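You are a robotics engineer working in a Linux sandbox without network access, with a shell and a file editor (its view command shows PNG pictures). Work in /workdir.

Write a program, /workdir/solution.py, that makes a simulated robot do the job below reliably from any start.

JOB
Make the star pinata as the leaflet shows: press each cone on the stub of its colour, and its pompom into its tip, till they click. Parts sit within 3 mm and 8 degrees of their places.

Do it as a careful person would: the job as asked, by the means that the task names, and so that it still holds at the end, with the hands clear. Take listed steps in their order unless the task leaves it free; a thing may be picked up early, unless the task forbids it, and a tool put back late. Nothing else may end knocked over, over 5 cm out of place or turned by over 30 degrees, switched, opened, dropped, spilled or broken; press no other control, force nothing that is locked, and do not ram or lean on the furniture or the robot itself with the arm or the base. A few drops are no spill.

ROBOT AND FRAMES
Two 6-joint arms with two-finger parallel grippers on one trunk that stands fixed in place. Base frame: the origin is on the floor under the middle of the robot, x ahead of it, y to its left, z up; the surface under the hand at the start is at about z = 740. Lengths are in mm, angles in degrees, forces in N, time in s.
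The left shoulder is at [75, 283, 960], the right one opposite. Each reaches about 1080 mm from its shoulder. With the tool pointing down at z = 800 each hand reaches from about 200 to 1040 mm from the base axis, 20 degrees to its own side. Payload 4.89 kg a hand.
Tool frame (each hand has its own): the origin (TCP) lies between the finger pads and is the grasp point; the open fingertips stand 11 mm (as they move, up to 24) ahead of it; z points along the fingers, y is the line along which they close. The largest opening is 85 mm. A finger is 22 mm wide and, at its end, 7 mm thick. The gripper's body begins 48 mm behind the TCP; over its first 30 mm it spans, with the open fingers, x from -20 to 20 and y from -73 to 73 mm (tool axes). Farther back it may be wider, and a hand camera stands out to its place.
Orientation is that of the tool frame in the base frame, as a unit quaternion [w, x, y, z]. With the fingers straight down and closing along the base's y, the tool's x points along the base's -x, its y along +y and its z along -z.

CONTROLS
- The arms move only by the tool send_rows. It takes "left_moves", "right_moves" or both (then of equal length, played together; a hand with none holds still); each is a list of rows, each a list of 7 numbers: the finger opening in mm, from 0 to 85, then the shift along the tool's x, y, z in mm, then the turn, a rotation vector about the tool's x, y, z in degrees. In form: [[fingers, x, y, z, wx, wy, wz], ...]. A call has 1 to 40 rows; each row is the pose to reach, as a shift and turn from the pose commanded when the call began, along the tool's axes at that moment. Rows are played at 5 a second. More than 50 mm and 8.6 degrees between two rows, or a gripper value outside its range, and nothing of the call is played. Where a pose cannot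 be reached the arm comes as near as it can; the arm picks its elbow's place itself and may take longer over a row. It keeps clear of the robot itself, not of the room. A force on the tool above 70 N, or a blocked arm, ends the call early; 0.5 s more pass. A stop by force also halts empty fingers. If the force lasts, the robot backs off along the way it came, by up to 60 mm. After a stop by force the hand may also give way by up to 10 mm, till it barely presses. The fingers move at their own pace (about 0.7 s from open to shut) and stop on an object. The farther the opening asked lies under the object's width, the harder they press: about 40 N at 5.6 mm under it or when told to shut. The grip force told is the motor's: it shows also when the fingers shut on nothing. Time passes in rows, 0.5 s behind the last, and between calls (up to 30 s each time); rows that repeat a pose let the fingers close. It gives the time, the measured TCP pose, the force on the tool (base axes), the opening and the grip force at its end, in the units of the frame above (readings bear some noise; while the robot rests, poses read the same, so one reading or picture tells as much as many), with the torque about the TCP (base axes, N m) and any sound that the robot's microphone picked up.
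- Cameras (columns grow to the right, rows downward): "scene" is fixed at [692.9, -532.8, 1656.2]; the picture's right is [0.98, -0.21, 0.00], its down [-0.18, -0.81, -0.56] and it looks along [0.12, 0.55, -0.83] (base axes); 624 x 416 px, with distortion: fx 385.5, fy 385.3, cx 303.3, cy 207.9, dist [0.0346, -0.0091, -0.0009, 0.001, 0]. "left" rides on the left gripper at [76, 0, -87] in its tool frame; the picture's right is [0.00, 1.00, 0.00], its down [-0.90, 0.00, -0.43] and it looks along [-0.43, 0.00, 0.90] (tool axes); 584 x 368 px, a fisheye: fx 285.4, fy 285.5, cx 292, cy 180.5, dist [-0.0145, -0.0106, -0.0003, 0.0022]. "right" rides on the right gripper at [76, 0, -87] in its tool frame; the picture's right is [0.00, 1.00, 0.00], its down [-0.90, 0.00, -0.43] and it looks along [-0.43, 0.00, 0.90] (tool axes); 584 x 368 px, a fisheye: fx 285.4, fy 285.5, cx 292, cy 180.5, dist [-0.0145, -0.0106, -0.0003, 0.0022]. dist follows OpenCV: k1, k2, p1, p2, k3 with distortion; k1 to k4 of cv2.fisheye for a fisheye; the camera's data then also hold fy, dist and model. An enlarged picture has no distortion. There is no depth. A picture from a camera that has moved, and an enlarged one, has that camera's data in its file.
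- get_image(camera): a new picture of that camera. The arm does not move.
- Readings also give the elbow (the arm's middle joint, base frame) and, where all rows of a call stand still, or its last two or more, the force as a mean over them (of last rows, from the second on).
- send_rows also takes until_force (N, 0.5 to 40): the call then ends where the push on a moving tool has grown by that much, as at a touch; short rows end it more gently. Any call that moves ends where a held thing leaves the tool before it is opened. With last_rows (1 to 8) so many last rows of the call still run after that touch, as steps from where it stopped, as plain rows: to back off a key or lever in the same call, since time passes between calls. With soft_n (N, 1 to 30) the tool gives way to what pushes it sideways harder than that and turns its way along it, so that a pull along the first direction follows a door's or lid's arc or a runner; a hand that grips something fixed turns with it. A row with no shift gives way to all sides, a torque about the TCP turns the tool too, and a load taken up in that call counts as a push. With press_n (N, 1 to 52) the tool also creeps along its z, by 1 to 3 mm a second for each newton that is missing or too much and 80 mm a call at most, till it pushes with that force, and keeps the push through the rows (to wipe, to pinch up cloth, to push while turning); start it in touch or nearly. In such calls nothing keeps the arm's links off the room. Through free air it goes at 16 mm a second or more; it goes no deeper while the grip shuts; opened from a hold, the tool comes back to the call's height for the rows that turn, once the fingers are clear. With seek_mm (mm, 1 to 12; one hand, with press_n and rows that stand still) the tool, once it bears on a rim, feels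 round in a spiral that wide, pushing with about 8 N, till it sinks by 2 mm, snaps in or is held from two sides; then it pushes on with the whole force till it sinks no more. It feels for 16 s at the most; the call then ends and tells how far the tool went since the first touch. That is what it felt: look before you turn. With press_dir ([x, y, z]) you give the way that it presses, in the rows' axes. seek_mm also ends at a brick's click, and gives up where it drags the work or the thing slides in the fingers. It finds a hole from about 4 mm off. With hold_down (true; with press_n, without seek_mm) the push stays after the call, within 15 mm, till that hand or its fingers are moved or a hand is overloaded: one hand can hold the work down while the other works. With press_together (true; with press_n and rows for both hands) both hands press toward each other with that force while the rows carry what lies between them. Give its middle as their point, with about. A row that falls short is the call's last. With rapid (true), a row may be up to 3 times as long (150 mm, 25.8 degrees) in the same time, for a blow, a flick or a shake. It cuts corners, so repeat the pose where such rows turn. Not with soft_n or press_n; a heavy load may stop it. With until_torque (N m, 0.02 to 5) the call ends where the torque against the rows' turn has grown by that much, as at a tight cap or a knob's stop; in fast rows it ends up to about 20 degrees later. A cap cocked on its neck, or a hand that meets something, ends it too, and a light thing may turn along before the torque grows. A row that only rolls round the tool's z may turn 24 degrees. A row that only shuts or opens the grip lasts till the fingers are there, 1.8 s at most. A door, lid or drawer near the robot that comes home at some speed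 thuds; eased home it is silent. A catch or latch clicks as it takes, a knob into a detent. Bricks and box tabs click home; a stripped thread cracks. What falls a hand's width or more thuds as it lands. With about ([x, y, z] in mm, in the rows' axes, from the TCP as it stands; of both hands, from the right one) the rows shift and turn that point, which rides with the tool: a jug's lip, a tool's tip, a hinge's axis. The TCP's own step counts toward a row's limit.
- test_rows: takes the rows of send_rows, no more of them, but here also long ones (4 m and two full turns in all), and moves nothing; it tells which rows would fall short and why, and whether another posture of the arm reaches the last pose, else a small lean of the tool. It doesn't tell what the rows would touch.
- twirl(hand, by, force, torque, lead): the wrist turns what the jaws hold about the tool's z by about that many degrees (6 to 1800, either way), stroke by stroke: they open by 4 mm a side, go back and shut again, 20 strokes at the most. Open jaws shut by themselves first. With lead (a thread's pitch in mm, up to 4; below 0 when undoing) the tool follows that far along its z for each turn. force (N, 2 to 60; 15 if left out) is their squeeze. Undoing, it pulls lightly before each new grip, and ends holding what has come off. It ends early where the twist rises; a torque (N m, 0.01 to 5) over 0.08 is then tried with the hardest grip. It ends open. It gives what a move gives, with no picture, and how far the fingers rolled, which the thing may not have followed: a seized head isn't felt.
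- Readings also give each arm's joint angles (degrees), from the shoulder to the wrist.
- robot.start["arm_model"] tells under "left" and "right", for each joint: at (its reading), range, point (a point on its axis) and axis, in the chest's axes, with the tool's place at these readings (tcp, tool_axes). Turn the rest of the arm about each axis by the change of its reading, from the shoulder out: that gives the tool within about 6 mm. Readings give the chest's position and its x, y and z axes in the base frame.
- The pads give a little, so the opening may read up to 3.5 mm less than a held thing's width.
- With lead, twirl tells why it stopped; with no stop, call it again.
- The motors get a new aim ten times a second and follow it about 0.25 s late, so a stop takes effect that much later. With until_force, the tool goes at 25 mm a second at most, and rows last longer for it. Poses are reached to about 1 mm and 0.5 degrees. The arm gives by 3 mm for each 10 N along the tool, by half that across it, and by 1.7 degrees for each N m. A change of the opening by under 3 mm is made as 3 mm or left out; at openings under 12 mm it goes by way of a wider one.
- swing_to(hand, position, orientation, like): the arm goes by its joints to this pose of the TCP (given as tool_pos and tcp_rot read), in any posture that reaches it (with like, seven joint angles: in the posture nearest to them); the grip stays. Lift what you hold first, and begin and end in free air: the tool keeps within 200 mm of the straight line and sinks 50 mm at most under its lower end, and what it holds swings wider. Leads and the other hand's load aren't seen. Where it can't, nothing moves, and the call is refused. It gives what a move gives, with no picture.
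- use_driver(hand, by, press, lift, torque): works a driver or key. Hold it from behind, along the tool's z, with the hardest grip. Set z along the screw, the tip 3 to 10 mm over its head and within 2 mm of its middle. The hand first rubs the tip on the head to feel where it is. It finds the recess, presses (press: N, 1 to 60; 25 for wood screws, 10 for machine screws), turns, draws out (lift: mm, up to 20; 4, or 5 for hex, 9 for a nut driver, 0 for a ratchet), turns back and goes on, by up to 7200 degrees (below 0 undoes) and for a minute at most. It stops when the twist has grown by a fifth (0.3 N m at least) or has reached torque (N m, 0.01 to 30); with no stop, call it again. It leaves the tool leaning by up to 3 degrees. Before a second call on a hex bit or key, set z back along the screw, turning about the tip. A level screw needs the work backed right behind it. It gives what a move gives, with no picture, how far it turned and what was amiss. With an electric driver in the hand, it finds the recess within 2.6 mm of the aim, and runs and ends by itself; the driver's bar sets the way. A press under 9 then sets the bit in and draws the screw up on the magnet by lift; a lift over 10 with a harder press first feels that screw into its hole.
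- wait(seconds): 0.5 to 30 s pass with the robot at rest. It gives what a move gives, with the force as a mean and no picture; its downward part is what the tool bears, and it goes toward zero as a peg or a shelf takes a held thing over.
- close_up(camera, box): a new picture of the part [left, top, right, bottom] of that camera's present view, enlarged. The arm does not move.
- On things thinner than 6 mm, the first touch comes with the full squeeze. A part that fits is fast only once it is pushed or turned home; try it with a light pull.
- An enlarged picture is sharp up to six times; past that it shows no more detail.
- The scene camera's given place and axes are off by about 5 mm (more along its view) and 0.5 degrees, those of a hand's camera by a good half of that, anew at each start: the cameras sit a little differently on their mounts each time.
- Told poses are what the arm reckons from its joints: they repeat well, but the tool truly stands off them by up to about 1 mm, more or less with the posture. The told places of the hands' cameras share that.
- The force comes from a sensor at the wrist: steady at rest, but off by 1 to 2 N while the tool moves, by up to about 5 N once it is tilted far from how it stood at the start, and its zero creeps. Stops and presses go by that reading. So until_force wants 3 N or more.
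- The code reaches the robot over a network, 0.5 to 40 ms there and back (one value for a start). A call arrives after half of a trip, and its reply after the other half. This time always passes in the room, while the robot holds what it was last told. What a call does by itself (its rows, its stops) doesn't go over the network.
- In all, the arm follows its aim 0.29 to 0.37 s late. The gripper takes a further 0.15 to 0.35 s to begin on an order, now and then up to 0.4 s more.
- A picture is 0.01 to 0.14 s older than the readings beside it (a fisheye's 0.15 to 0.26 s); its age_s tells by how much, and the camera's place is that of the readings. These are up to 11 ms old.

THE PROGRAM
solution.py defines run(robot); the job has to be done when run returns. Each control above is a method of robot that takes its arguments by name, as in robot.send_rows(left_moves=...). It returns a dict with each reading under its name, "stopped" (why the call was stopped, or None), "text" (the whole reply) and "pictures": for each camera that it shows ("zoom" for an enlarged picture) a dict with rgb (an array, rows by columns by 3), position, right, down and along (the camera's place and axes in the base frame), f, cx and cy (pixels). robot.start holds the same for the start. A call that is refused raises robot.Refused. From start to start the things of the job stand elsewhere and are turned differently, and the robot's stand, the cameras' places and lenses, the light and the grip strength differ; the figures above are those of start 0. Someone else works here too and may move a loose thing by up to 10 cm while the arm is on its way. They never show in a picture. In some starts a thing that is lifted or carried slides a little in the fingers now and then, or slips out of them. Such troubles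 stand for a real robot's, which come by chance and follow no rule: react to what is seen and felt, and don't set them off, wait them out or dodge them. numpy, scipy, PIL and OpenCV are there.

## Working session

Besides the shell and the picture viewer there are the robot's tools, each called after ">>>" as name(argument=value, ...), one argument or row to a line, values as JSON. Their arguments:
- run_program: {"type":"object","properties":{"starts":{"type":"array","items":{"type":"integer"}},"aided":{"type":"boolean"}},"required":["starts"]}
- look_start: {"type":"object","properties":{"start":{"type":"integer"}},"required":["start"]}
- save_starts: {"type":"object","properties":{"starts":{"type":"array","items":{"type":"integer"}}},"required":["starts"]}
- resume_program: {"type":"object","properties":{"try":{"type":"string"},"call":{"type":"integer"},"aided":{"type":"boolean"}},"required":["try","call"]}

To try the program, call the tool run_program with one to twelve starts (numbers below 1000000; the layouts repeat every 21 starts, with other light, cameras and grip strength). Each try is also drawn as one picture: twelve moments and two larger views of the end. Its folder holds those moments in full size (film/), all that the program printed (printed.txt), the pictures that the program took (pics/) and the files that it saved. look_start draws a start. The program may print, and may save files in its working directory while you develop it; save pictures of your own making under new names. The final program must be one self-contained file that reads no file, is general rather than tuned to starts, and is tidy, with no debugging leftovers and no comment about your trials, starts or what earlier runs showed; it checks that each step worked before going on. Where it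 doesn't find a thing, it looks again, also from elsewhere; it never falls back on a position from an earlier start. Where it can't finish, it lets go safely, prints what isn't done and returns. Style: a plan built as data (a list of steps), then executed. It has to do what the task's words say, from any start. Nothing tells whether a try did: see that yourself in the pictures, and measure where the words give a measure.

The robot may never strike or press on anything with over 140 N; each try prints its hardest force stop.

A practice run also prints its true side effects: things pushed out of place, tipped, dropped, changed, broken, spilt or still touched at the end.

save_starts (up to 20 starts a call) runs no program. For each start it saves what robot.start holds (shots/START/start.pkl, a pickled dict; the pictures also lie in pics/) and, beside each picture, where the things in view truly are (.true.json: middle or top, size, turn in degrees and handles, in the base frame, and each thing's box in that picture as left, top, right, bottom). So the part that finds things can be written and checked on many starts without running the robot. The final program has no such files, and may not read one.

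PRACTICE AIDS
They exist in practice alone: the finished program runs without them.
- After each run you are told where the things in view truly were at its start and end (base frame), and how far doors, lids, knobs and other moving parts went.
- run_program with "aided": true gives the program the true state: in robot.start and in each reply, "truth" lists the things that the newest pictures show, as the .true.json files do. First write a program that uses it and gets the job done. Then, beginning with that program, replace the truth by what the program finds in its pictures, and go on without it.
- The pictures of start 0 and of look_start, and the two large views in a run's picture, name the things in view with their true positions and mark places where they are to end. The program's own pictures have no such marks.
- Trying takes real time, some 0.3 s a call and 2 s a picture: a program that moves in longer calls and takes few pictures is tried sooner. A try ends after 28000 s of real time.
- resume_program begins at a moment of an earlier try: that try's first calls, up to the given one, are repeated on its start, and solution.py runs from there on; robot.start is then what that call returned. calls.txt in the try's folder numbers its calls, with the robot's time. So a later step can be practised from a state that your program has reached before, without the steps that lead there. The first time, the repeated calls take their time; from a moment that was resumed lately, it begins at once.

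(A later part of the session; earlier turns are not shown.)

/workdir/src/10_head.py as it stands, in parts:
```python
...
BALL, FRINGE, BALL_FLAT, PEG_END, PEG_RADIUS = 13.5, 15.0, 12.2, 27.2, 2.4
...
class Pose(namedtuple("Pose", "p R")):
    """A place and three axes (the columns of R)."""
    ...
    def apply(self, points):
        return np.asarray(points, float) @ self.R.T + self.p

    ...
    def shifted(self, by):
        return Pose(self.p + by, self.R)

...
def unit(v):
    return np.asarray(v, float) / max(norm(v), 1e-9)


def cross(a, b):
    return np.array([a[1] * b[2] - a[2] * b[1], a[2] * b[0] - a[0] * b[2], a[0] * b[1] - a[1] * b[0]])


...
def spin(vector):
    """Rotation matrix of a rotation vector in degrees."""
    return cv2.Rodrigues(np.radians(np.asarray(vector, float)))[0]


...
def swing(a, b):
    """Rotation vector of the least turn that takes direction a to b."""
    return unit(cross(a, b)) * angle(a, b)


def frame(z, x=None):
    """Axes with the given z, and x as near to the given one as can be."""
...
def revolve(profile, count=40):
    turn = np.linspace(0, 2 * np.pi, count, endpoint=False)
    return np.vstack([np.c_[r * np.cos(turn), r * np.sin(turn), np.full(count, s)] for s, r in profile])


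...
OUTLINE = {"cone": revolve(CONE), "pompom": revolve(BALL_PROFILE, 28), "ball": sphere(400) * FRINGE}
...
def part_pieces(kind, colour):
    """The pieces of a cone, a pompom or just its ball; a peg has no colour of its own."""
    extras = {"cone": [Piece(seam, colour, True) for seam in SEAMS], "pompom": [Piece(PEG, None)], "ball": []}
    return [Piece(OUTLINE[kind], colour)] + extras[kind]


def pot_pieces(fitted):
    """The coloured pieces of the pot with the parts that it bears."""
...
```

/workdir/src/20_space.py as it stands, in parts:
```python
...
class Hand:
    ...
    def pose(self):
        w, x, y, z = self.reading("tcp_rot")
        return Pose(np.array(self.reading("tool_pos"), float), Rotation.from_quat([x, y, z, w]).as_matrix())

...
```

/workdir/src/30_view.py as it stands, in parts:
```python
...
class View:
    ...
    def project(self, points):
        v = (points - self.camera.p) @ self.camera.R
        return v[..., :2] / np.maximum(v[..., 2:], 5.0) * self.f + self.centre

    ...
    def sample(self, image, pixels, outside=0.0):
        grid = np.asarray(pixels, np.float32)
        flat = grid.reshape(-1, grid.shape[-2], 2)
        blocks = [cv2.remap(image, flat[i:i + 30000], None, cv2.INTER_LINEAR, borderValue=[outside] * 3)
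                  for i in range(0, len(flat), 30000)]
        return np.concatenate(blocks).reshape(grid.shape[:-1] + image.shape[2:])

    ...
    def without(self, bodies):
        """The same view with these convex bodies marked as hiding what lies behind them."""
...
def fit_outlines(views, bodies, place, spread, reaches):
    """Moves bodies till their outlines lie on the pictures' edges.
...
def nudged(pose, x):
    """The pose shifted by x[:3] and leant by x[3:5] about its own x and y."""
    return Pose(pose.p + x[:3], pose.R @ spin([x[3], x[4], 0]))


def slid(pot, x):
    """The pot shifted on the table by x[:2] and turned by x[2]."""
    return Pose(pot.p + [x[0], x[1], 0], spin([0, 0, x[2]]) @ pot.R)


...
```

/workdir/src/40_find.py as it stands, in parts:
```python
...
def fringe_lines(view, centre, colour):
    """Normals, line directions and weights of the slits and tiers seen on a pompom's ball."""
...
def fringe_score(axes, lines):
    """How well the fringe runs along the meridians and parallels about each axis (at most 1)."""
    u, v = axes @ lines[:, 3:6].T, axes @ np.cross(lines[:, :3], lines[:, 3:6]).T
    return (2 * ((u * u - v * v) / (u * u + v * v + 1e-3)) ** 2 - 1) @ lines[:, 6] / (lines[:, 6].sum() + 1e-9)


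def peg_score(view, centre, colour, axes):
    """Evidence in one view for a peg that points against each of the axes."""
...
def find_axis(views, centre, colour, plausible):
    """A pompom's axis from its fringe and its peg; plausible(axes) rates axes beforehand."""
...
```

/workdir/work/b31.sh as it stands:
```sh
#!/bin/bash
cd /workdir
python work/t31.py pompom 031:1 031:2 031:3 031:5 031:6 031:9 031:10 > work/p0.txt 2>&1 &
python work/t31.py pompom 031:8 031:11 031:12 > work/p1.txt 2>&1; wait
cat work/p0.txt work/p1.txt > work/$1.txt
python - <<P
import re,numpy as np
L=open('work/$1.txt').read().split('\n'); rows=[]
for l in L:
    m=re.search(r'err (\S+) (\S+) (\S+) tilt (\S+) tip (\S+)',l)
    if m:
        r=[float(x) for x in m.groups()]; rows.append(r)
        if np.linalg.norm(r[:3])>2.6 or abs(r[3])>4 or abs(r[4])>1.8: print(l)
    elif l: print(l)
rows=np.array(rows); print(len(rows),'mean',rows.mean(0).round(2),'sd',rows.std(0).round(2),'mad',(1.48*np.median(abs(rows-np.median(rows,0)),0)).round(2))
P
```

View /workdir/work/t.png

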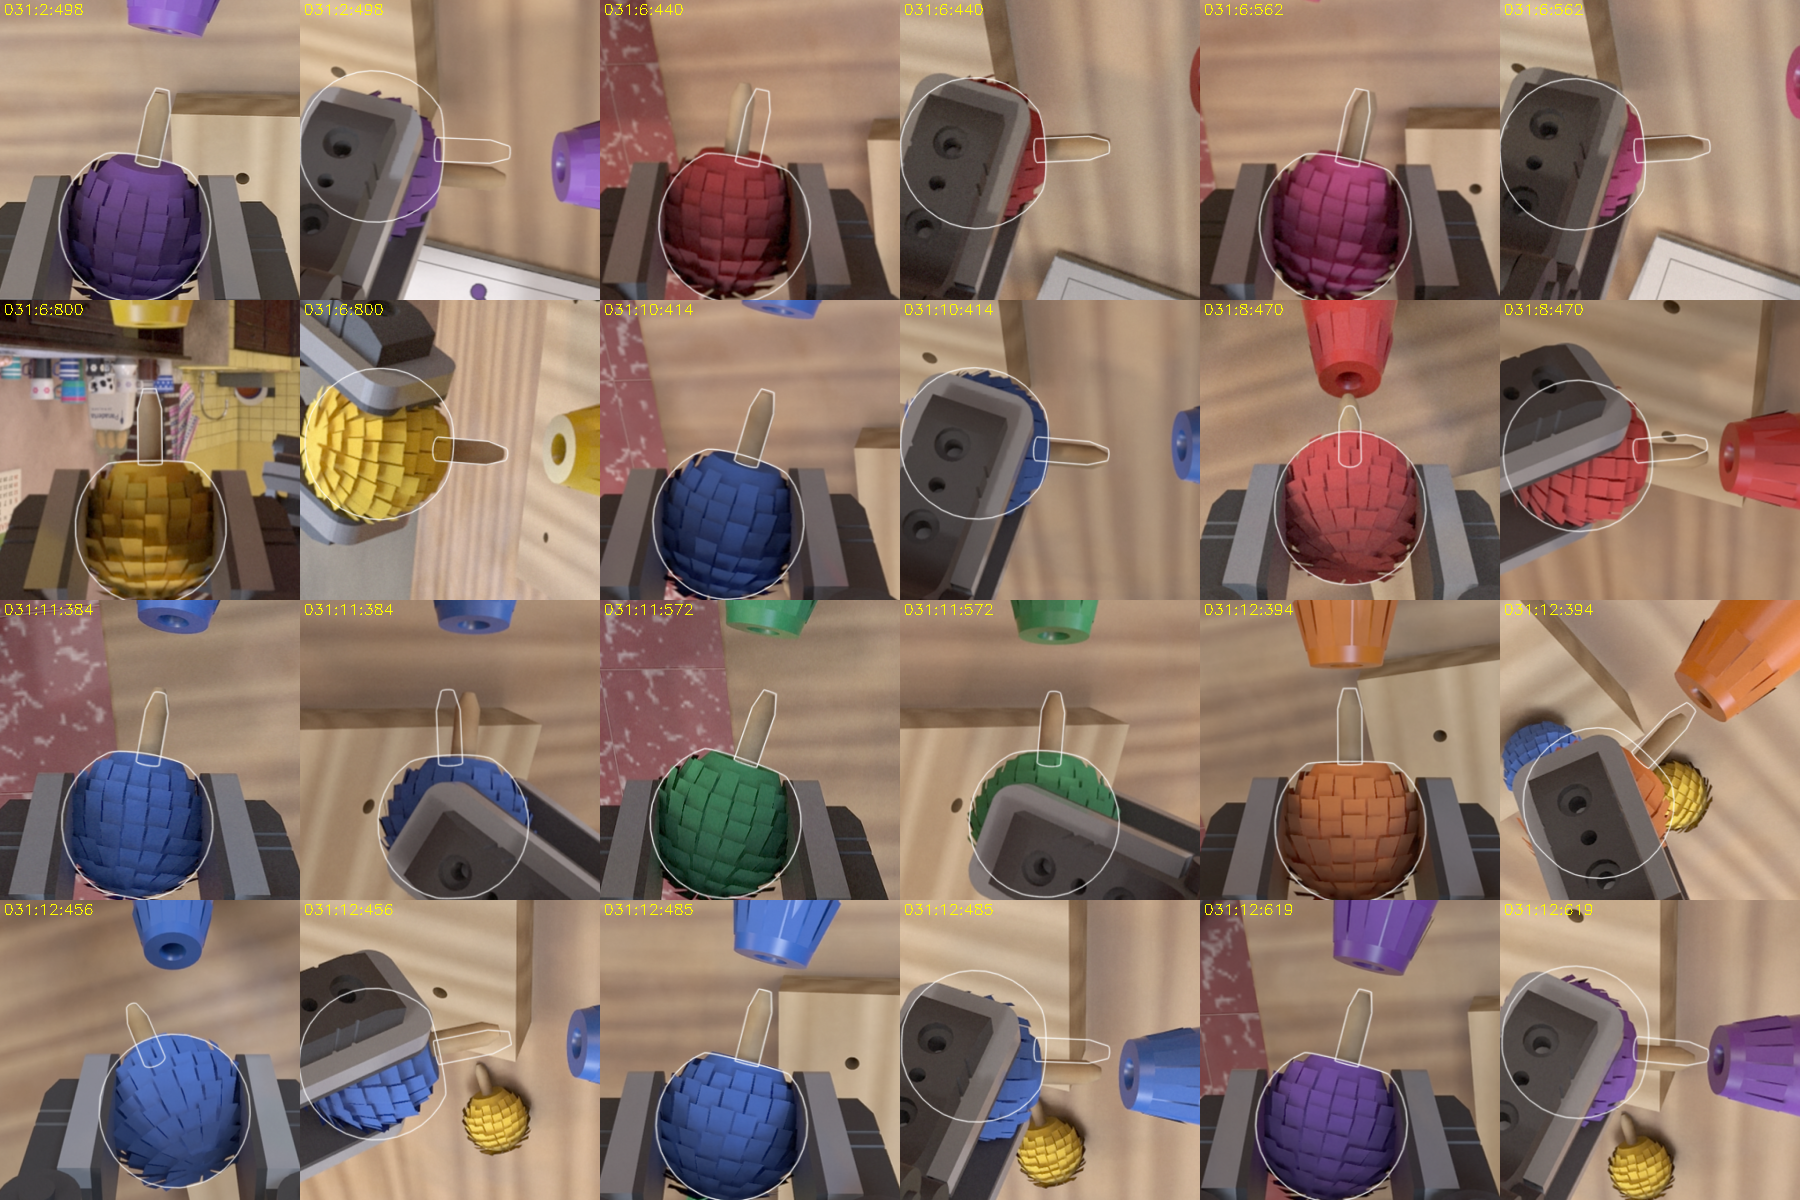

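```bash
cd /workdir && cat > work/try.py <<'E'
def ball_score(view, centres, colour):
    """How well a ball at each of the centres explains where a view shows its colour (at most 0)."""
    ring, score = revolve([(0, 1.0)], 36) @ frame(view.camera.p - centres[0]).T, 0.0
    for radius in (9.0, 11.0, 12.5, 15.8, 17.5, 19.5):
        pixels = view.project(centres[:, None] + radius * ring)
        wrong = (view.sample(view.mask[colour], pixels) > 0) ^ (radius < BALL)
        score -= (wrong & (view.sample(view.hidden, pixels, 1) == 0)).mean(1)
    return score


def held_pompom(views, colour, pose):
    """A held pompom's rough pose: the own camera tells where it lies in the picture, the other one how deep."""
    own, other = views

    def plausible(axes):
        return 0.5 * (axes @ pose.z - 1) - 2.0 * (axes @ pose.z < 0.3)

    sight = frame(pose.p - own.camera.p)
    offsets = np.array(list(itertools.product(np.arange(-9, 9.1, 0.5), np.arange(-9, 9.1, 0.5), [0])))
    centres = pose.p + offsets @ sight.T
    score = ball_score(own, centres, colour) - (offsets ** 2).sum(1) / 2000
    centre = centres[score > score.max() - 0.03].mean(0)
    depths = np.arange(-9, 9.1, 0.5)
    centres = centre + np.outer(depths, unit(centre - own.camera.p))
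    rating = BW * ball_score(other, centres, colour) - (depths / 14) ** 2
    axis = find_axis([own], centre, colour, plausible)
    axes = np.array([spin(unit(cross(sight[:, 2], axis)) * turn) @ axis for turn in range(-30, 31, 2)])
    lines = np.vstack([fringe_lines(view, centres[np.argmax(rating)], colour) for view in views])
    score = rating[:, None] + [peg_score(other, each, colour, axes) for each in centres]
    score += fringe_score(axes, lines) + plausible(axes) + peg_score(own, centre, colour, axes)
    i, j = np.unravel_index(np.argmax(score), score.shape)
    return Pose(centres[i], spin(swing(pose.z, axes[j])) @ pose.R)
BW=float(os.environ.get('BW',2))

_after=after_slip
def after_slip(views, part, pose, tool):
    return [held_pompom(views, part[1], pose)] if part[0]=='pompom' else _after(views,part,pose,tool)


def fit_joint(views, part, pose, pot, fitted):
    """The poses of a part and of the pot that is to take it, from a picture by one hand or by each."""
    eyes, (body, *marks) = [view.camera for view in views], part_pieces(*part)

    def place(x):
        for view, eye in zip(views[1:], eyes[1:]):
            view.camera = eye.shifted(x[12:])  # the two arms don't quite agree on where things are
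        moved = nudged(pose, x)
        return [moved, Pose(pot.p + x[5:8], spin(x[8:11]) @ pot.R), Pose(moved.p, moved.R * (1 + x[11]))]

    size, reaches = (1e-4, (7, 4, 2, 1.2)) if part[0] == "cone" else (0.05, RE)  # a fringe's size is uncertain
    spread = [4, 4, 4, 6, 6] + [4, 4, 1, 1, 1, 3] + [size] + [0.7] * 3
    return place(fit_outlines(views, [marks, pot_pieces(fitted), [body]], place, spread, reaches))[:2]
RE=eval(os.environ.get('RE','(2,1.5,1,1)'))

def agree(views, pot, fitted):
    """The pot's pose from a picture by each hand; the second camera is set right by it."""
    eye = views[1].camera

    def place(x):
        views[1].camera = eye.shifted(x[3:])
        return [slid(pot, x)]

    return place(fit_outlines(views, [pot_pieces(fitted)], place, [4, 4, 3, 0.7, 0.7, 0.7], (4, 2, 1.2)))[0]

_find=find_held
def find_held(views, part, pose, tool, pot, fitted):
    pot=agree([views[0].without([pose.apply(OUTLINE[part[0]])]),views[1]],pot,fitted)
    return _find(views,part,pose,tool,pot,fitted)
E
time TRY=1 work/b31.sh try1
```

```text
031:6 440 red UNSEEN
031:6 562 pink UNSEEN
031:6 800 yellow err -1.2 1.6 0.2 tilt 13.5 tip 1.0 pegs [0.26, 0.53] 1.6s
031:10 649 green err -3.6 2.4 2.2 tilt -1.8 tip 1.6 pegs [0.73, 0.57] 1.6s
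031:8 470 red err -0.2 1.2 -1.0 tilt -7.1 tip -3.3 pegs [0.27, -0.1] 0.9s
031:11 384 blue err 0.1 -0.3 -2.0 tilt -12.1 tip -6.0 pegs [0.7, 0.28] 1.3s
031:11 387 blue err 0.9 0.4 -1.4 tilt -1.8 tip -2.0 pegs [0.62, 0.66] 1.2s
031:11 572 green err 0.1 -0.2 -1.7 tilt -13.4 tip -5.8 pegs [0.26, 0.09] 1.3s
031:12 394 orange err -1.4 1.9 -1.1 tilt -0.5 tip -1.3 pegs [0.28, 0.39] 1.1s
031:12 485 blue err -1.5 1.9 -1.2 tilt -2.8 tip -2.2 pegs [0.02, 0.34] 1.2s
132 mean [-0.13  0.48 -0.47 -0.24 -0.56] sd [0.87 0.79 0.68 2.36 0.95] mad [0.89 0.74 0.74 1.26 0.67]
real	1m52.913s
user	2m59.170s
sys	0m2.567s
```

```bash
cd /workdir && wc -l src/*.py work/try.py && cat work/try.py
```

```text
   224 src/10_head.py
   355 src/20_space.py
   219 src/30_view.py
   326 src/40_find.py
   356 src/50_plan.py
   546 src/60_work.py
    68 work/try.py
  2094 total
def ball_score(view, centres, colour):
    """How well a ball at each of the centres explains where a view shows its colour (at most 0)."""
    ring, score = revolve([(0, 1.0)], 36) @ frame(view.camera.p - centres[0]).T, 0.0
    for radius in (9.0, 11.0, 12.5, 15.8, 17.5, 19.5):
        pixels = view.project(centres[:, None] + radius * ring)
        wrong = (view.sample(view.mask[colour], pixels) > 0) ^ (radius < BALL)
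        score -= (wrong & (view.sample(view.hidden, pixels, 1) == 0)).mean(1)
    return score


def held_pompom(views, colour, pose):
    """A held pompom's rough pose: the own camera tells where it lies in the picture, the other one how deep."""
    own, other = views

    def plausible(axes):
        return 0.5 * (axes @ pose.z - 1) - 2.0 * (axes @ pose.z < 0.3)

    sight = frame(pose.p - own.camera.p)
    offsets = np.array(list(itertools.product(np.arange(-9, 9.1, 0.5), np.arange(-9, 9.1, 0.5), [0])))
    centres = pose.p + offsets @ sight.T
    score = ball_score(own, centres, colour) - (offsets ** 2).sum(1) / 2000
    centre = centres[score > score.max() - 0.03].mean(0)
    depths = np.arange(-9, 9.1, 0.5)
    centres = centre + np.outer(depths, unit(centre - own.camera.p))
    rating = BW * ball_score(other, centres, colour) - (depths / 14) ** 2
    axis = find_axis([own], centre, colour, plausible)
    axes = np.array([spin(unit(cross(sight[:, 2], axis)) * turn) @ axis for turn in range(-30, 31, 2)])
    lines = np.vstack([fringe_lines(view, centres[np.argmax(rating)], colour) for view in views])
    score = rating[:, None] + [peg_score(other, each, colour, axes) for each in centres]
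    score += fringe_score(axes, lines) + plausible(axes) + peg_score(own, centre, colour, axes)
    i, j = np.unravel_index(np.argmax(score), score.shape)
    return Pose(centres[i], spin(swing(pose.z, axes[j])) @ pose.R)
BW=float(os.environ.get('BW',2))

_after=after_slip
def after_slip(views, part, pose, tool):
    return [held_pompom(views, part[1], pose)] if part[0]=='pompom' else _after(views,part,pose,tool)


def fit_joint(views, part, pose, pot, fitted):
    """The poses of a part and of the pot that is to take it, from a picture by one hand or by each."""
    eyes, (body, *marks) = [view.camera for view in views], part_pieces(*part)

    def place(x):
        for view, eye in zip(views[1:], eyes[1:]):
            view.camera = eye.shifted(x[12:])  # the two arms don't quite agree on where things are
        moved = nudged(pose, x)
        return [moved, Pose(pot.p + x[5:8], spin(x[8:11]) @ pot.R), Pose(moved.p, moved.R * (1 + x[11]))]

    size, reaches = (1e-4, (7, 4, 2, 1.2)) if part[0] == "cone" else (0.05, RE)  # a fringe's size is uncertain
    spread = [4, 4, 4, 6, 6] + [4, 4, 1, 1, 1, 3] + [size] + [0.7] * 3
    return place(fit_outlines(views, [marks, pot_pieces(fitted), [body]], place, spread, reaches))[:2]
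RE=eval(os.environ.get('RE','(2,1.5,1,1)'))

def agree(views, pot, fitted):
    """The pot's pose from a picture by each hand; the second camera is set right by it."""
    eye = views[1].camera

    def place(x):
        views[1].camera = eye.shifted(x[3:])
        return [slid(pot, x)]

    return place(fit_outlines(views, [pot_pieces(fitted)], place, [4, 4, 3, 0.7, 0.7, 0.7], (4, 2, 1.2)))[0]

_find=find_held
def find_held(views, part, pose, tool, pot, fitted):
    pot=agree([views[0].without([pose.apply(OUTLINE[part[0]])]),views[1]],pot,fitted)
    return _find(views,part,pose,tool,pot,fitted)
```

```bash
cd /workdir && cat src/10_head.py src/20_space.py
```

```text
"""Builds the star pinata.

The pot is turned so that one stub after the other faces the working hand. That hand
sets the part on loosely, guided by both hand cameras; then the other hand holds the pot
and the part is pressed till it clicks.  Lengths are in mm, angles in degrees.
"""
import copy
import itertools
import math
from collections import namedtuple

import cv2
import numpy as np
from scipy.optimize import least_squares
from scipy.spatial.transform import Rotation

# The leaflet's steps, in its order.
PLAN = [
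    ("survey",),
    ("calibrate",),
    ("station", "cone"),
    ("fit", "cone", "orange"),
    ("fit", "cone", "blue"),
    ("fit", "cone", "green"),
    ("fit", "cone", "red"),
    ("fit", "cone", "purple"),
    ("fit", "cone", "pink"),
    ("fit", "cone", "yellow"),
    ("station", "pompom"),
    ("fit", "pompom", "orange"),
    ("fit", "pompom", "blue"),
    ("fit", "pompom", "red"),
    ("fit", "pompom", "purple"),
    ("fit", "pompom", "pink"),
    ("fit", "pompom", "green"),
    ("fit", "pompom", "yellow"),
    ("inspect",),
]

# Hue, its tolerance and the least saturation of each colour.
COLOURS = {
    "orange": (21, 11, 0.64),
    "blue": (224, 17, 0.38),
    "red": (1, 13.5, 0.54),
    "purple": (271, 21, 0.32),
    "pink": (-29, 16, 0.42),
    "green": (124, 46, 0.30),
    "yellow": (48, 12, 0.56),
}
RING = ["orange", "blue", "red", "purple", "pink", "green"]  # clockwise from above
TOP = "yellow"

# The kit. Profiles are (place along the axis, radius); a stub's count from the pot's middle.
TABLE = 740.0
POT_HEIGHT, POT_RADIUS, STUB_RISE = 89.3, 55.0, 25.2
FLANGE = [(50.6, 23.4), (58.1, 23.4)]
PLUG = [(58.1, 18.0), (68.6, 18.0), (75.1, 14.1)]
CONE = [(0.0, 22.4), (15.0, 22.2), (91.8, 7.15)]
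BAND = (8.9, 18.8)  # where a cone is white
BALL, FRINGE, BALL_FLAT, PEG_END, PEG_RADIUS = 13.5, 15.0, 12.2, 27.2, 2.4
BOARDS = {"cone": (220.0, 9.0), "pompom": (190.0, 22.0)}  # side and thickness
LEAFLET = (420.0, 297.0, 30.0)  # width, height and lean
SEAT = {"cone": FLANGE[1][0], "pompom": FLANGE[1][0] + CONE[-1][0] + BALL_FLAT}
OUTER_END = {"cone": CONE[-1][0], "pompom": BALL}
OVERLAP = {"cone": PLUG[-1][0] - PLUG[0][0], "pompom": PEG_END - BALL_FLAT}

PARTS = [(kind, colour) for kind in ("cone", "pompom") for colour in COLOURS]

# The work.
ATTEMPTS = 5  # at each step
SURVEYS = [[(730, 130), (730, 400)], [(810, 250), (620, 280)], [(650, 0), (660, 580)]]  # places to look down from
CALIBRATION = [(0, 58, 360, 0), (-40, 50, 250, -50), (0, 42, 230, 0), (40, 55, 280, 60)]  # azimuth, rise, distance, roll
PUSHES = (9, 16, 21, 25, 29, 33, 35, 35)  # forces in N with which a part is pressed, till it clicks
GIVE = 0.38  # how far an arm yields to each newton
SQUEEZE = {"cone": 4.3, "pompom": 10.0}  # how far under a part's width the fingers are sent: card caves in under a full grip
APPROACH, LIFT, RELEASE = 45.0, 40.0, 11.0  # way in to a grasp, way up from it, opening to let go
STANDOFF, CLEAR = 14.0, 40.0  # where a part first stops before its joint, and the helper's fingers behind the pot
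VIEWING = 80.0  # opening for a free view
SERVING = 100.0  # azimuth, towards the worker, of the stub that is served

UP = np.array([0.0, 0.0, 1.0])


class Trouble(Exception):
    """A step did not go as planned."""


# ------------------------------------------------------------------ geometry

class Pose(namedtuple("Pose", "p R")):
    """A place and three axes (the columns of R)."""

    @property
    def z(self):
        return self.R[:, 2]

    def apply(self, points):
        return np.asarray(points, float) @ self.R.T + self.p

    def times(self, other):
        return Pose(self.apply(other.p), self.R @ other.R)

    def inverse(self):
        return Pose(-self.p @ self.R, self.R.T)

    def shifted(self, by):
        return Pose(self.p + by, self.R)

    def backed(self, by):
        return self.shifted(-by * self.z)


def norm(v):
    return math.sqrt(np.dot(v, v))


def unit(v):
    return np.asarray(v, float) / max(norm(v), 1e-9)


def cross(a, b):
    return np.array([a[1] * b[2] - a[2] * b[1], a[2] * b[0] - a[0] * b[2], a[0] * b[1] - a[1] * b[0]])


def wrap(degrees):
    return (degrees + 180.0) % 360.0 - 180.0


def heading(azimuth, rise=0.0):
    a, e = math.radians(azimuth), math.radians(rise)
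    return np.array([math.cos(a) * math.cos(e), math.sin(a) * math.cos(e), math.sin(e)])


def azimuth_of(v):
    return math.degrees(math.atan2(v[1], v[0]))


def angle(a, b):
    return math.degrees(math.atan2(norm(cross(a, b)), float(np.dot(a, b))))


def spin(vector):
    """Rotation matrix of a rotation vector in degrees."""
    return cv2.Rodrigues(np.radians(np.asarray(vector, float)))[0]


def spin_of(R):
    return Rotation.from_matrix(R).as_rotvec(degrees=True)


def swing(a, b):
    """Rotation vector of the least turn that takes direction a to b."""
    return unit(cross(a, b)) * angle(a, b)


def frame(z, x=None):
    """Axes with the given z, and x as near to the given one as can be."""
    z = unit(z)
    if x is None or norm(cross(z, x)) < 1e-4:
        x = np.eye(3)[np.argmin(np.abs(z))]
    x = unit(x - z * np.dot(x, z))
    return np.column_stack([x, cross(z, x), z])


def revolve(profile, count=40):
    turn = np.linspace(0, 2 * np.pi, count, endpoint=False)
    return np.vstack([np.c_[r * np.cos(turn), r * np.sin(turn), np.full(count, s)] for s, r in profile])


def sphere(count):
    """Evenly spread unit vectors."""
    z, turn = np.linspace(-1, 1, 2 * count + 1)[1::2], np.arange(count) * math.pi * (3 - math.sqrt(5))
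    return np.c_[np.sqrt(1 - z * z) * np.cos(turn), np.sqrt(1 - z * z) * np.sin(turn), z]


def cone_radius(s):
    return float(np.interp(s, *zip(*CONE)))


def pot_pose(x, y, yaw):
    """The pot stands upright; its x axis points to the first stub of the ring."""
    return Pose(np.array([x, y, TABLE + POT_HEIGHT]), spin([0, 0, yaw]))


def upright(pot):
    """A pot's measured pose, set straight on the table."""
    return pot_pose(pot.p[0], pot.p[1], azimuth_of(pot.R[:, 0]))


def stub_pose(colour, out=0.0):
    """A frame on a stub's axis, in the pot's frame; z points outward."""
    axis = UP if colour == TOP else heading(-60 * RING.index(colour), STUB_RISE)
    return Pose(axis * out, frame(axis, UP))


BALL_PROFILE = [(FRINGE * math.sin(t), FRINGE * math.cos(t)) for t in np.linspace(-0.95, 1.3, 14)]
PEG_PROFILE = [(-PEG_END, 1.3), (4.0 - PEG_END, PEG_RADIUS), (-BALL_FLAT, PEG_RADIUS)]
DIRECTIONS = sphere(6000)
OUTLINE = {"cone": revolve(CONE), "pompom": revolve(BALL_PROFILE, 28), "ball": sphere(400) * FRINGE}
PEG = revolve(PEG_PROFILE, 20)
STUB = revolve([(s - SEAT["cone"], r) for s, r in FLANGE + PLUG], 20)  # in the frame of its cone
TAKER = {"cone": STUB, "pompom": revolve([(65.0, cone_radius(65.0)), CONE[-1]], 20)}  # what takes a part, likewise
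SEAMS = [revolve([(s, cone_radius(s)), (s + way, cone_radius(s + way))]) for s, way in zip(BAND, (-1, 1))]

# A convex piece of a body; or a seam: a ring where the colour ends, followed by a ring on its coloured side.
Piece = namedtuple("Piece", "points colour seam", defaults=[False])


def part_pieces(kind, colour):
    """The pieces of a cone, a pompom or just its ball; a peg has no colour of its own."""
    extras = {"cone": [Piece(seam, colour, True) for seam in SEAMS], "pompom": [Piece(PEG, None)], "ball": []}
    return [Piece(OUTLINE[kind], colour)] + extras[kind]


def pot_pieces(fitted):
    """The coloured pieces of the pot with the parts that it bears."""
    pieces = []
    for colour in COLOURS:
        pieces.append(Piece(stub_pose(colour).apply(revolve(FLANGE)), colour))
        if ("cone", colour) not in fitted:
            pieces.append(Piece(stub_pose(colour).apply(revolve(PLUG)), colour))
    for kind, colour in fitted:
        pieces.append(Piece(stub_pose(colour, SEAT[kind]).apply(OUTLINE[kind]), colour))
    return pieces


# ------------------------------------------------------------------ free space

class Solids:
    """Obstacles as tapered rods, balls and boxes, standing on the table."""

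    def __init__(self, floor=TABLE):
        self.floor = floor
        self.rods, self.balls, self.boxes = [], [], []

    def add_profile(self, pose, profile):
        for (s0, r0), (s1, r1) in zip(profile, profile[1:]):
            self.rods.append(np.r_[pose.p + s0 * pose.z, pose.z, s1 - s0, r0, r1])

    def add_part(self, kind, pose):
        if kind == "cone":
            self.add_profile(pose, CONE)
        else:
            self.balls.append(np.r_[pose.p, BALL])
            self.add_profile(pose, [(-PEG_END, PEG_RADIUS), (0.0, PEG_RADIUS)])

    def add_pot(self, pose, fitted):
        self.balls.append(np.r_[pose.p, POT_RADIUS])
        self.add_profile(pose, [(-POT_HEIGHT, POT_RADIUS), (8 - POT_HEIGHT, POT_RADIUS), (-50.0, 22.0)])
        for colour in COLOURS:
            stub = pose.times(stub_pose(colour))
            self.add_profile(stub, FLANGE)
            if ("cone", colour) not in fitted:
                self.add_profile(stub, PLUG)
        for kind, colour in fitted:
            self.add_part(kind, pose.times(stub_pose(colour, SEAT[kind])))

    def distance(self, points):
        """Distance of each point from the nearest solid (negative inside)."""
        least = points[:, 2] - self.floor
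        square = (points ** 2).sum(1)[:, None]
        if self.rods:
            rod = np.array(self.rods)
            base, axis, length, r0, r1 = rod[:, :3], rod[:, 3:6], rod[:, 6], rod[:, 7], rod[:, 8]
            s = points @ axis.T - (base * axis).sum(1)
            off = np.sqrt(np.maximum(square - 2 * points @ base.T + (base ** 2).sum(1) - s * s, 0))
            slope = (r1 - r0) / length
            side = (off - r0 - slope * np.clip(s, 0, length)) / np.hypot(1, slope)
            end = np.maximum(-s, s - length)
            gap = np.where((side > 0) & (end > 0), np.hypot(side, end), np.maximum(side, end))
            least = np.minimum(least, gap.min(1))
        if self.balls:
            ball = np.array(self.balls)
            far = np.sqrt(np.maximum(square - 2 * points @ ball[:, :3].T + (ball[:, :3] ** 2).sum(1), 0))
            least = np.minimum(least, (far - ball[:, 3]).min(1))
        for pose, half in self.boxes:
            q = np.abs((points - pose.p) @ pose.R) - half
            least = np.minimum(least, np.linalg.norm(np.maximum(q, 0), axis=1) + np.minimum(q.max(1), 0))
        return least

    def clearance(self, balls):
        """The least gap between the solids and balls given as rows (x, y, z, radius)."""
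        group = np.arange(len(balls)) // 12  # only groups whose first ball is near enough are measured in full
        lead = balls[::12]
        near = self.distance(lead[:, :3])
        offset = balls[:, :3] - lead[group, :3]
        close = balls[near[group] - np.sqrt((offset * offset).sum(1)) - balls[:, 3] <= (near - lead[:, 3]).min() + 1e-6]
        return float((self.distance(close[:, :3]) - close[:, 3]).min())


def fingertip(gap):
    """How far the fingertips stand ahead of the tool's origin."""
    return float(np.interp(gap, [0, 25, 40, 50, 65, 85], [24.6, 24.5, 23.2, 21.6, 18.3, 11.5]))


def finger_boxes(gap):
    """The fingers' boxes in the tool frame, as (low corner, high corner, point spacing)."""
    tip, g = fingertip(gap), gap / 2
    one = [((-11, g, tip - 38), (11, g + 7, tip), 3.7),
           ((-9, g + 7, tip - 38), (9, g + 13.5, tip - 6), 8),
           ((-19, g - 1, tip - 58), (19, g + 14, tip - 38), 11),
           ((-14, g + 14, tip - 62), (14, g + 34, tip - 42), 11),
           ((-19, g + 10, -92), (19, 67 + gap / 14, tip - 62), 16)]
    return one + [((lo[0], -hi[1], lo[2]), (hi[0], -lo[1], hi[2]), step) for lo, hi, step in one]


BODY_BOXES = [((-20, -42, -102), (20, 42, -47), 14),
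              ((-55, -19, -121), (-30, 19, -82), 14),
              ((64, -21, -116), (99, 21, -81), 14),
              ((36, -10, -126), (70, 10, -104), 20)]
EYE = np.array([76.0, 0.0, -99.0])  # the way from the pads to the hand's camera
_hand_balls = {}


def hand_balls(gap):
    """The hand's surface in the tool frame; all but the pads keep a few mm more room."""
    gap = round(gap)
    if gap not in _hand_balls:
        rows = [[0, 0, -back, 41] for back in range(140, 240, 20)]
        rows += [[*point, 4] for point in revolve([(-102, 37.5), (-118, 37.5)], 16)]
        for lo, hi, step in finger_boxes(gap) + BODY_BOXES:
            ticks = [np.linspace(a, b, math.ceil((b - a) / step) + 1) for a, b in zip(lo, hi)]
            grid = np.array(list(itertools.product(*ticks)))
            skin = grid[(np.isclose(grid, lo) | np.isclose(grid, hi)).any(1)]
            rows += [[*point, 0 if step < 10 else step / 4] for point in skin]
        _hand_balls[gap] = np.array(rows, float)
    return _hand_balls[gap]


# The hand in a few large balls, as the other arm has to reckon with it.
HAND_BULK = np.array([[0, y, z, r] for y, z, r in [(0, 0, 26), (-35, 0, 26), (35, 0, 26), (-45, -40, 36), (45, -40, 36),
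                                                   (-45, -80, 36), (45, -80, 36), (0, -60, 36), (0, -110, 56),
                                                   (0, -160, 44), (0, -200, 44)]] + [[80, 0, -98, 32]], float)


def placed(balls, pose):
    return np.c_[pose.apply(balls[:, :3]), balls[:, 3]]


def part_balls(kind):
    """A part's shape as balls in its own frame."""
    if kind == "cone":
        return np.c_[revolve([(s, cone_radius(s)) for s in np.linspace(0, CONE[-1][0], 9)], 12), np.zeros(108)]
    return np.array([[0, 0, 0, BALL]] + [[0, 0, -s, PEG_RADIUS] for s in (15, 19, 22, 25)], float)


# ------------------------------------------------------------------ arms

def eased(count):
    """Shares of a way, at most 1 / count apart, that begin and end slowly."""
    pace = np.ones(count) if count < 3 else np.r_[0.3, 0.7, np.ones(count - 2), 0.7, 0.3]
    return np.cumsum(pace) / pace.sum()


class Arm:
    """Closed-form kinematics of one arm, measured from the model that the robot gives."""

    LIMITS = np.array([[-120, 120], [-70, 104], [15, 156], [-55, 262], [22, 158], [-168, 168]], float)
    # Balls along the links: shares of the corners that links() lists, and radii.
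    SPACING = np.array([np.roll([1 - t, t] + [0] * 7, first) for first, count in ((0, 7), (2, 8), (4, 4), (6, 4), (8, 1))
                        for t in np.linspace(0, 1, count)])
    RADII = np.array([68.0] * 7 + [49.0] * 16 + [56.0])

    def __init__(self, start, side):
        model = start["arm_model"][side]
        chest = np.array(start["chest position"], float)
        point = np.array(model["point"], float) + chest
        axis = np.array(model["axis"], float)
        self.side = 1.0 if side == "left" else -1.0
        self.base = point[0]
        self.upper = norm(cross(point[3] - point[1], axis[1]))
        self.fore = norm(cross(point[4] - point[3], axis[1]))
        self.upper_offset = (point[1] - point[0]) @ axis[1]
        self.elbow_offset = (point[3] - point[0]) @ axis[1]
        self.offset = (point[5] - point[0]) @ axis[1]
        self.wrist = abs((point[6] - point[5]) @ axis[5])
        self.tool = abs((np.array(model["tcp"]) + chest - point[5]) @ np.array(model["tool_axes"][2]))

    def plane(self, p, z):
        """The last wrist joint, the arm plane's azimuth and normal, and the middle wrist axis."""
        last = p - self.tool * z
        d = last - self.base
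        azimuth = azimuth_of(d) - math.degrees(math.asin(self.offset / max(math.hypot(d[0], d[1]), 200.0)))
        across = heading(azimuth + 90)
        return last, azimuth, across, unit(cross(z, across))

    def roll(self, pose):
        link = self.plane(pose.p, pose.z)[3]
        return math.degrees(math.atan2(link @ pose.R[:, 1], -link @ pose.R[:, 0]))

    def rolled(self, p, z, roll):
        """The tool pose at p along z with the last joint at the given angle."""
        return Pose(p, frame(z, spin(z * roll) @ -self.plane(p, z)[3]))

    def joints(self, pose):
        """The joint angles at a tool pose, or None if the arm is too short or too long for it."""
        last, azimuth, across, link = self.plane(pose.p, pose.z)
        ahead, middle = heading(azimuth), last - self.wrist * link - self.base
        x, h = middle @ ahead, middle[2]
        c = (x * x + h * h - self.upper ** 2 - self.fore ** 2) / (2 * self.upper * self.fore)
        if abs(c) > 1 or norm((last - self.base)[:2]) < 220:
            return None
        bend = math.acos(c)
        lift = math.atan2(x, h) - math.atan2(self.fore * math.sin(bend), self.upper + self.fore * c)
        pitch = (math.degrees(lift + bend + math.atan2(link[2], link @ ahead)) + 76) % 360 - 76
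        roll = math.atan2(link @ pose.R[:, 1], -link @ pose.R[:, 0])
        return np.array([azimuth, math.degrees(lift), math.degrees(bend), pitch, angle(pose.z, across), math.degrees(roll)])

    def reaches(self, pose, slack=0.0):
        joints = self.joints(pose)
        return joints is not None and bool((np.abs(joints - np.clip(joints, *self.LIMITS.T)) <= slack).all())

    def strain(self, pose):
        """How near the joints are to their limits: 0 when well inside, 1 for each that is at one."""
        joints = self.joints(pose)
        return float(np.clip(1 - np.abs(joints[:, None] - self.LIMITS).min(1) / 12, 0, 1).sum())

    def links(self, pose, margin=0.0):
        """The upper arm, the forearm and the wrist as balls."""
        last, azimuth, across, link = self.plane(pose.p, pose.z)
        joints, middle = self.joints(pose), last - self.wrist * link
        shoulder, upper = self.base + self.upper_offset * across, self.upper * heading(azimuth, 30 if joints is None else 90 - joints[1])
        first = middle + (self.elbow_offset - self.offset) * across
        corners = np.array([shoulder + upper / 3, shoulder + upper, self.base + self.elbow_offset * across + upper, first,
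                            first + 20 * self.side * across, middle, middle - 20 * link, last, last - 52 * pose.z])
        return np.c_[self.SPACING @ corners, self.RADII + margin]

    def path(self, a, b, step=30.0, turn=7.0):
        """Poses from a to b: the tool goes straight and its last joint turns evenly."""
        tilt, roll_a, roll_b = swing(a.z, b.z), self.roll(a), self.roll(b)

        def at(t):
            return self.rolled(a.p + t * (b.p - a.p), spin(tilt * t) @ a.z, roll_a + t * (roll_b - roll_a))

        probe = [at(t) for t in np.linspace(0, 1, 7)]
        fastest = 6 * max(norm(spin_of(u.R.T @ v.R)) for u, v in zip(probe, probe[1:]))
        count = max(1, math.ceil(max(norm(b.p - a.p) / step, fastest / turn)))
        return at, count


class Hand:
    """One hand: its readings, its moves and its camera."""

    def __init__(self, rig, side):
        self.rig, self.side = rig, side
        self.arm = Arm(rig.robot.start, side)
        self.opening = min(85.0, self.gap)
        self.lens = rig.robot.start["pictures"][side]
        self.mount = self.pose.inverse().times(camera_pose(self.lens))
        self.mount_error = np.zeros(6)
        self.load = None  # the held part and its pose in the tool frame
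        self.way_back = []  # the poses that the hand last came by, latest first

    def reading(self, name):
        return self.rig.state[f"{self.side}_{name}"]

    @property
    def pose(self):
        w, x, y, z = self.reading("tcp_rot")
        return Pose(np.array(self.reading("tool_pos"), float), Rotation.from_quat([x, y, z, w]).as_matrix())

    @property
    def gap(self):
        return float(self.reading("finger_gap"))

    @property
    def force(self):
        return np.array(self.reading("force"), float)

    def balls(self, pose, gap, load=None):
        """Hand, arm and load as balls with the tool at a pose within reach."""
        rows = [placed(hand_balls(gap), pose), self.arm.links(pose)]
        if load:
            (kind, _), held = load
            rows.append(placed(part_balls(kind), pose.times(held)))
        return np.vstack(rows)

    def bulk(self, pose):
        """Hand and arm as the other arm has to reckon with them."""
        return list(placed(HAND_BULK, pose)) + list(self.arm.links(pose, 17.0))

    def keeps_off(self, pose, others):
        """Whether this arm, with its tool at a pose, leaves room for the other arm at those poses."""
        solids, other = Solids(-math.inf), self.rig.other(self)
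        solids.balls = self.bulk(pose)
        return all(solids.clearance(other.balls(each, other.gap)) > 8 for each in others)

    def play(self, poses, **options):
        """Sends the poses as rows; tells whether all were played."""
        for first in range(0, len(poses), 40):
            back = self.pose.inverse()
            steps = [back.times(pose) for pose in poses[first:first + 40]]
            rows = [[float(v) for v in (self.opening, *step.p, *spin_of(step.R))] for step in steps]
            if self.rig.call("send_rows", **{self.side + "_moves": rows}, **options)["stopped"]:
                return False
        return True

    def move(self, *goals, step=42.0, turn=7.5, settle=1, **options):
        """Goes straight from pose to pose, easing in and out; tells whether nothing stopped it."""
        poses = []
        for start, goal in zip((self.pose,) + goals, goals):
            at, count = self.arm.path(start, goal, step, turn)
            poses += map(at, eased(count) if step > 8 else np.arange(1, count + 1) / count)
        while poses:
            # A call's rows stay well under half a turn from its start.
            turned = [norm(spin_of(self.pose.R.T @ pose.R)) > 150 for pose in poses[:38]] + [True]
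            batch, poses = poses[:turned.index(True)], poses[turned.index(True):]
            if not self.play(batch + batch[-1:] * settle, **options):
                return False
            if norm(self.pose.p - batch[-1].p) > 25:
                raise Trouble(f"the {self.side} arm fell short")
        return True

    @property
    def grips(self):
        """Whether something keeps the fingers from the opening asked."""
        return self.gap - self.opening > 1.5

    def set_gap(self, opening):
        self.opening = max(0.0, float(opening))
        self.play([self.pose] * 2)

    def firm_up(self):
        """Tightens a grip that is slack; tells whether the fingers hold something."""
        if self.gap - self.opening < 2.2:
            self.set_gap(self.opening - 3)
        return self.grips

    def aim(self, target, direction, distance, x_hint, above=6.0):
        """The tool pose whose camera sees the target from that direction, clear of the fingers."""
        sight = frame(-unit(direction), x_hint)
        ray = self.mount.R @ np.array([0, -math.sin(math.radians(above)), math.cos(math.radians(above))])
        R = sight @ frame(ray, np.array([1.0, 0, 0])).T
        return Pose(target + distance * unit(direction) - R @ self.mount.p, R)

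    def look(self, target=None, half=None):
        """An enlarged picture of the ball about the target, or of the whole middle of the view."""
        height, width = self.lens["rgb"].shape[:2]
        if target is None:
            u, v, size = self.lens["cx"], height / 2, height / 2
        else:
            ray = self.pose.times(self.mount).inverse().apply(target)
            u, v = self.lens["f"] * math.radians(angle(ray, UP)) * unit(ray[:2]) + [self.lens["cx"], self.lens["cy"]]
            size = np.clip(self.lens["f"] * half / norm(ray), 30, height / 2)
        u, v = np.clip(u, size, width - size), np.clip(v, size, height - size)
        box = [int(u - size), int(v - size), int(u + size), int(v + size)]
        picture = self.rig.call("close_up", camera=self.side, box=box)["pictures"]["zoom"]
        view = View(picture, self.side, self.mount_error)
        for hand in self.rig.hands.values():
            view.hide(hand.pose, finger_boxes(hand.gap) + BODY_BOXES[:1 if hand is self else 4])
        return view


class Rig:
    """The robot, its latest readings and what its microphone has picked up."""

    def __init__(self, robot):
        self.robot, self.state, self.clicks = robot, dict(robot.start), 0
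        self.hands = {side: Hand(self, side) for side in ("left", "right")}

    def call(self, name, **arguments):
        try:
            reply = getattr(self.robot, name)(**arguments)
        except self.robot.Refused as refusal:
            raise Trouble(f"{name} was refused: {refusal}") from refusal
        self.state.update(reply)
        heard = " ".join(line for line in reply["text"].splitlines() if line.startswith("heard"))
        self.clicks += "snap" in heard or "click" in heard
        return reply

    def nudge(self, shifts):
        """Shifts the aims of the hands together."""
        shares = np.linspace(0, 1, math.ceil(max(map(norm, shifts.values())) / 4 + 1e-6) + 1)[1:]
        moves = {hand.side + "_moves": [[hand.opening, *map(float, share * shift @ hand.pose.R), 0, 0, 0] for share in (*shares, 1)]
                 for hand, shift in shifts.items()}
        self.call("send_rows", **moves)

    def other(self, hand):
        return self.hands["right" if hand.side == "left" else "left"]
```

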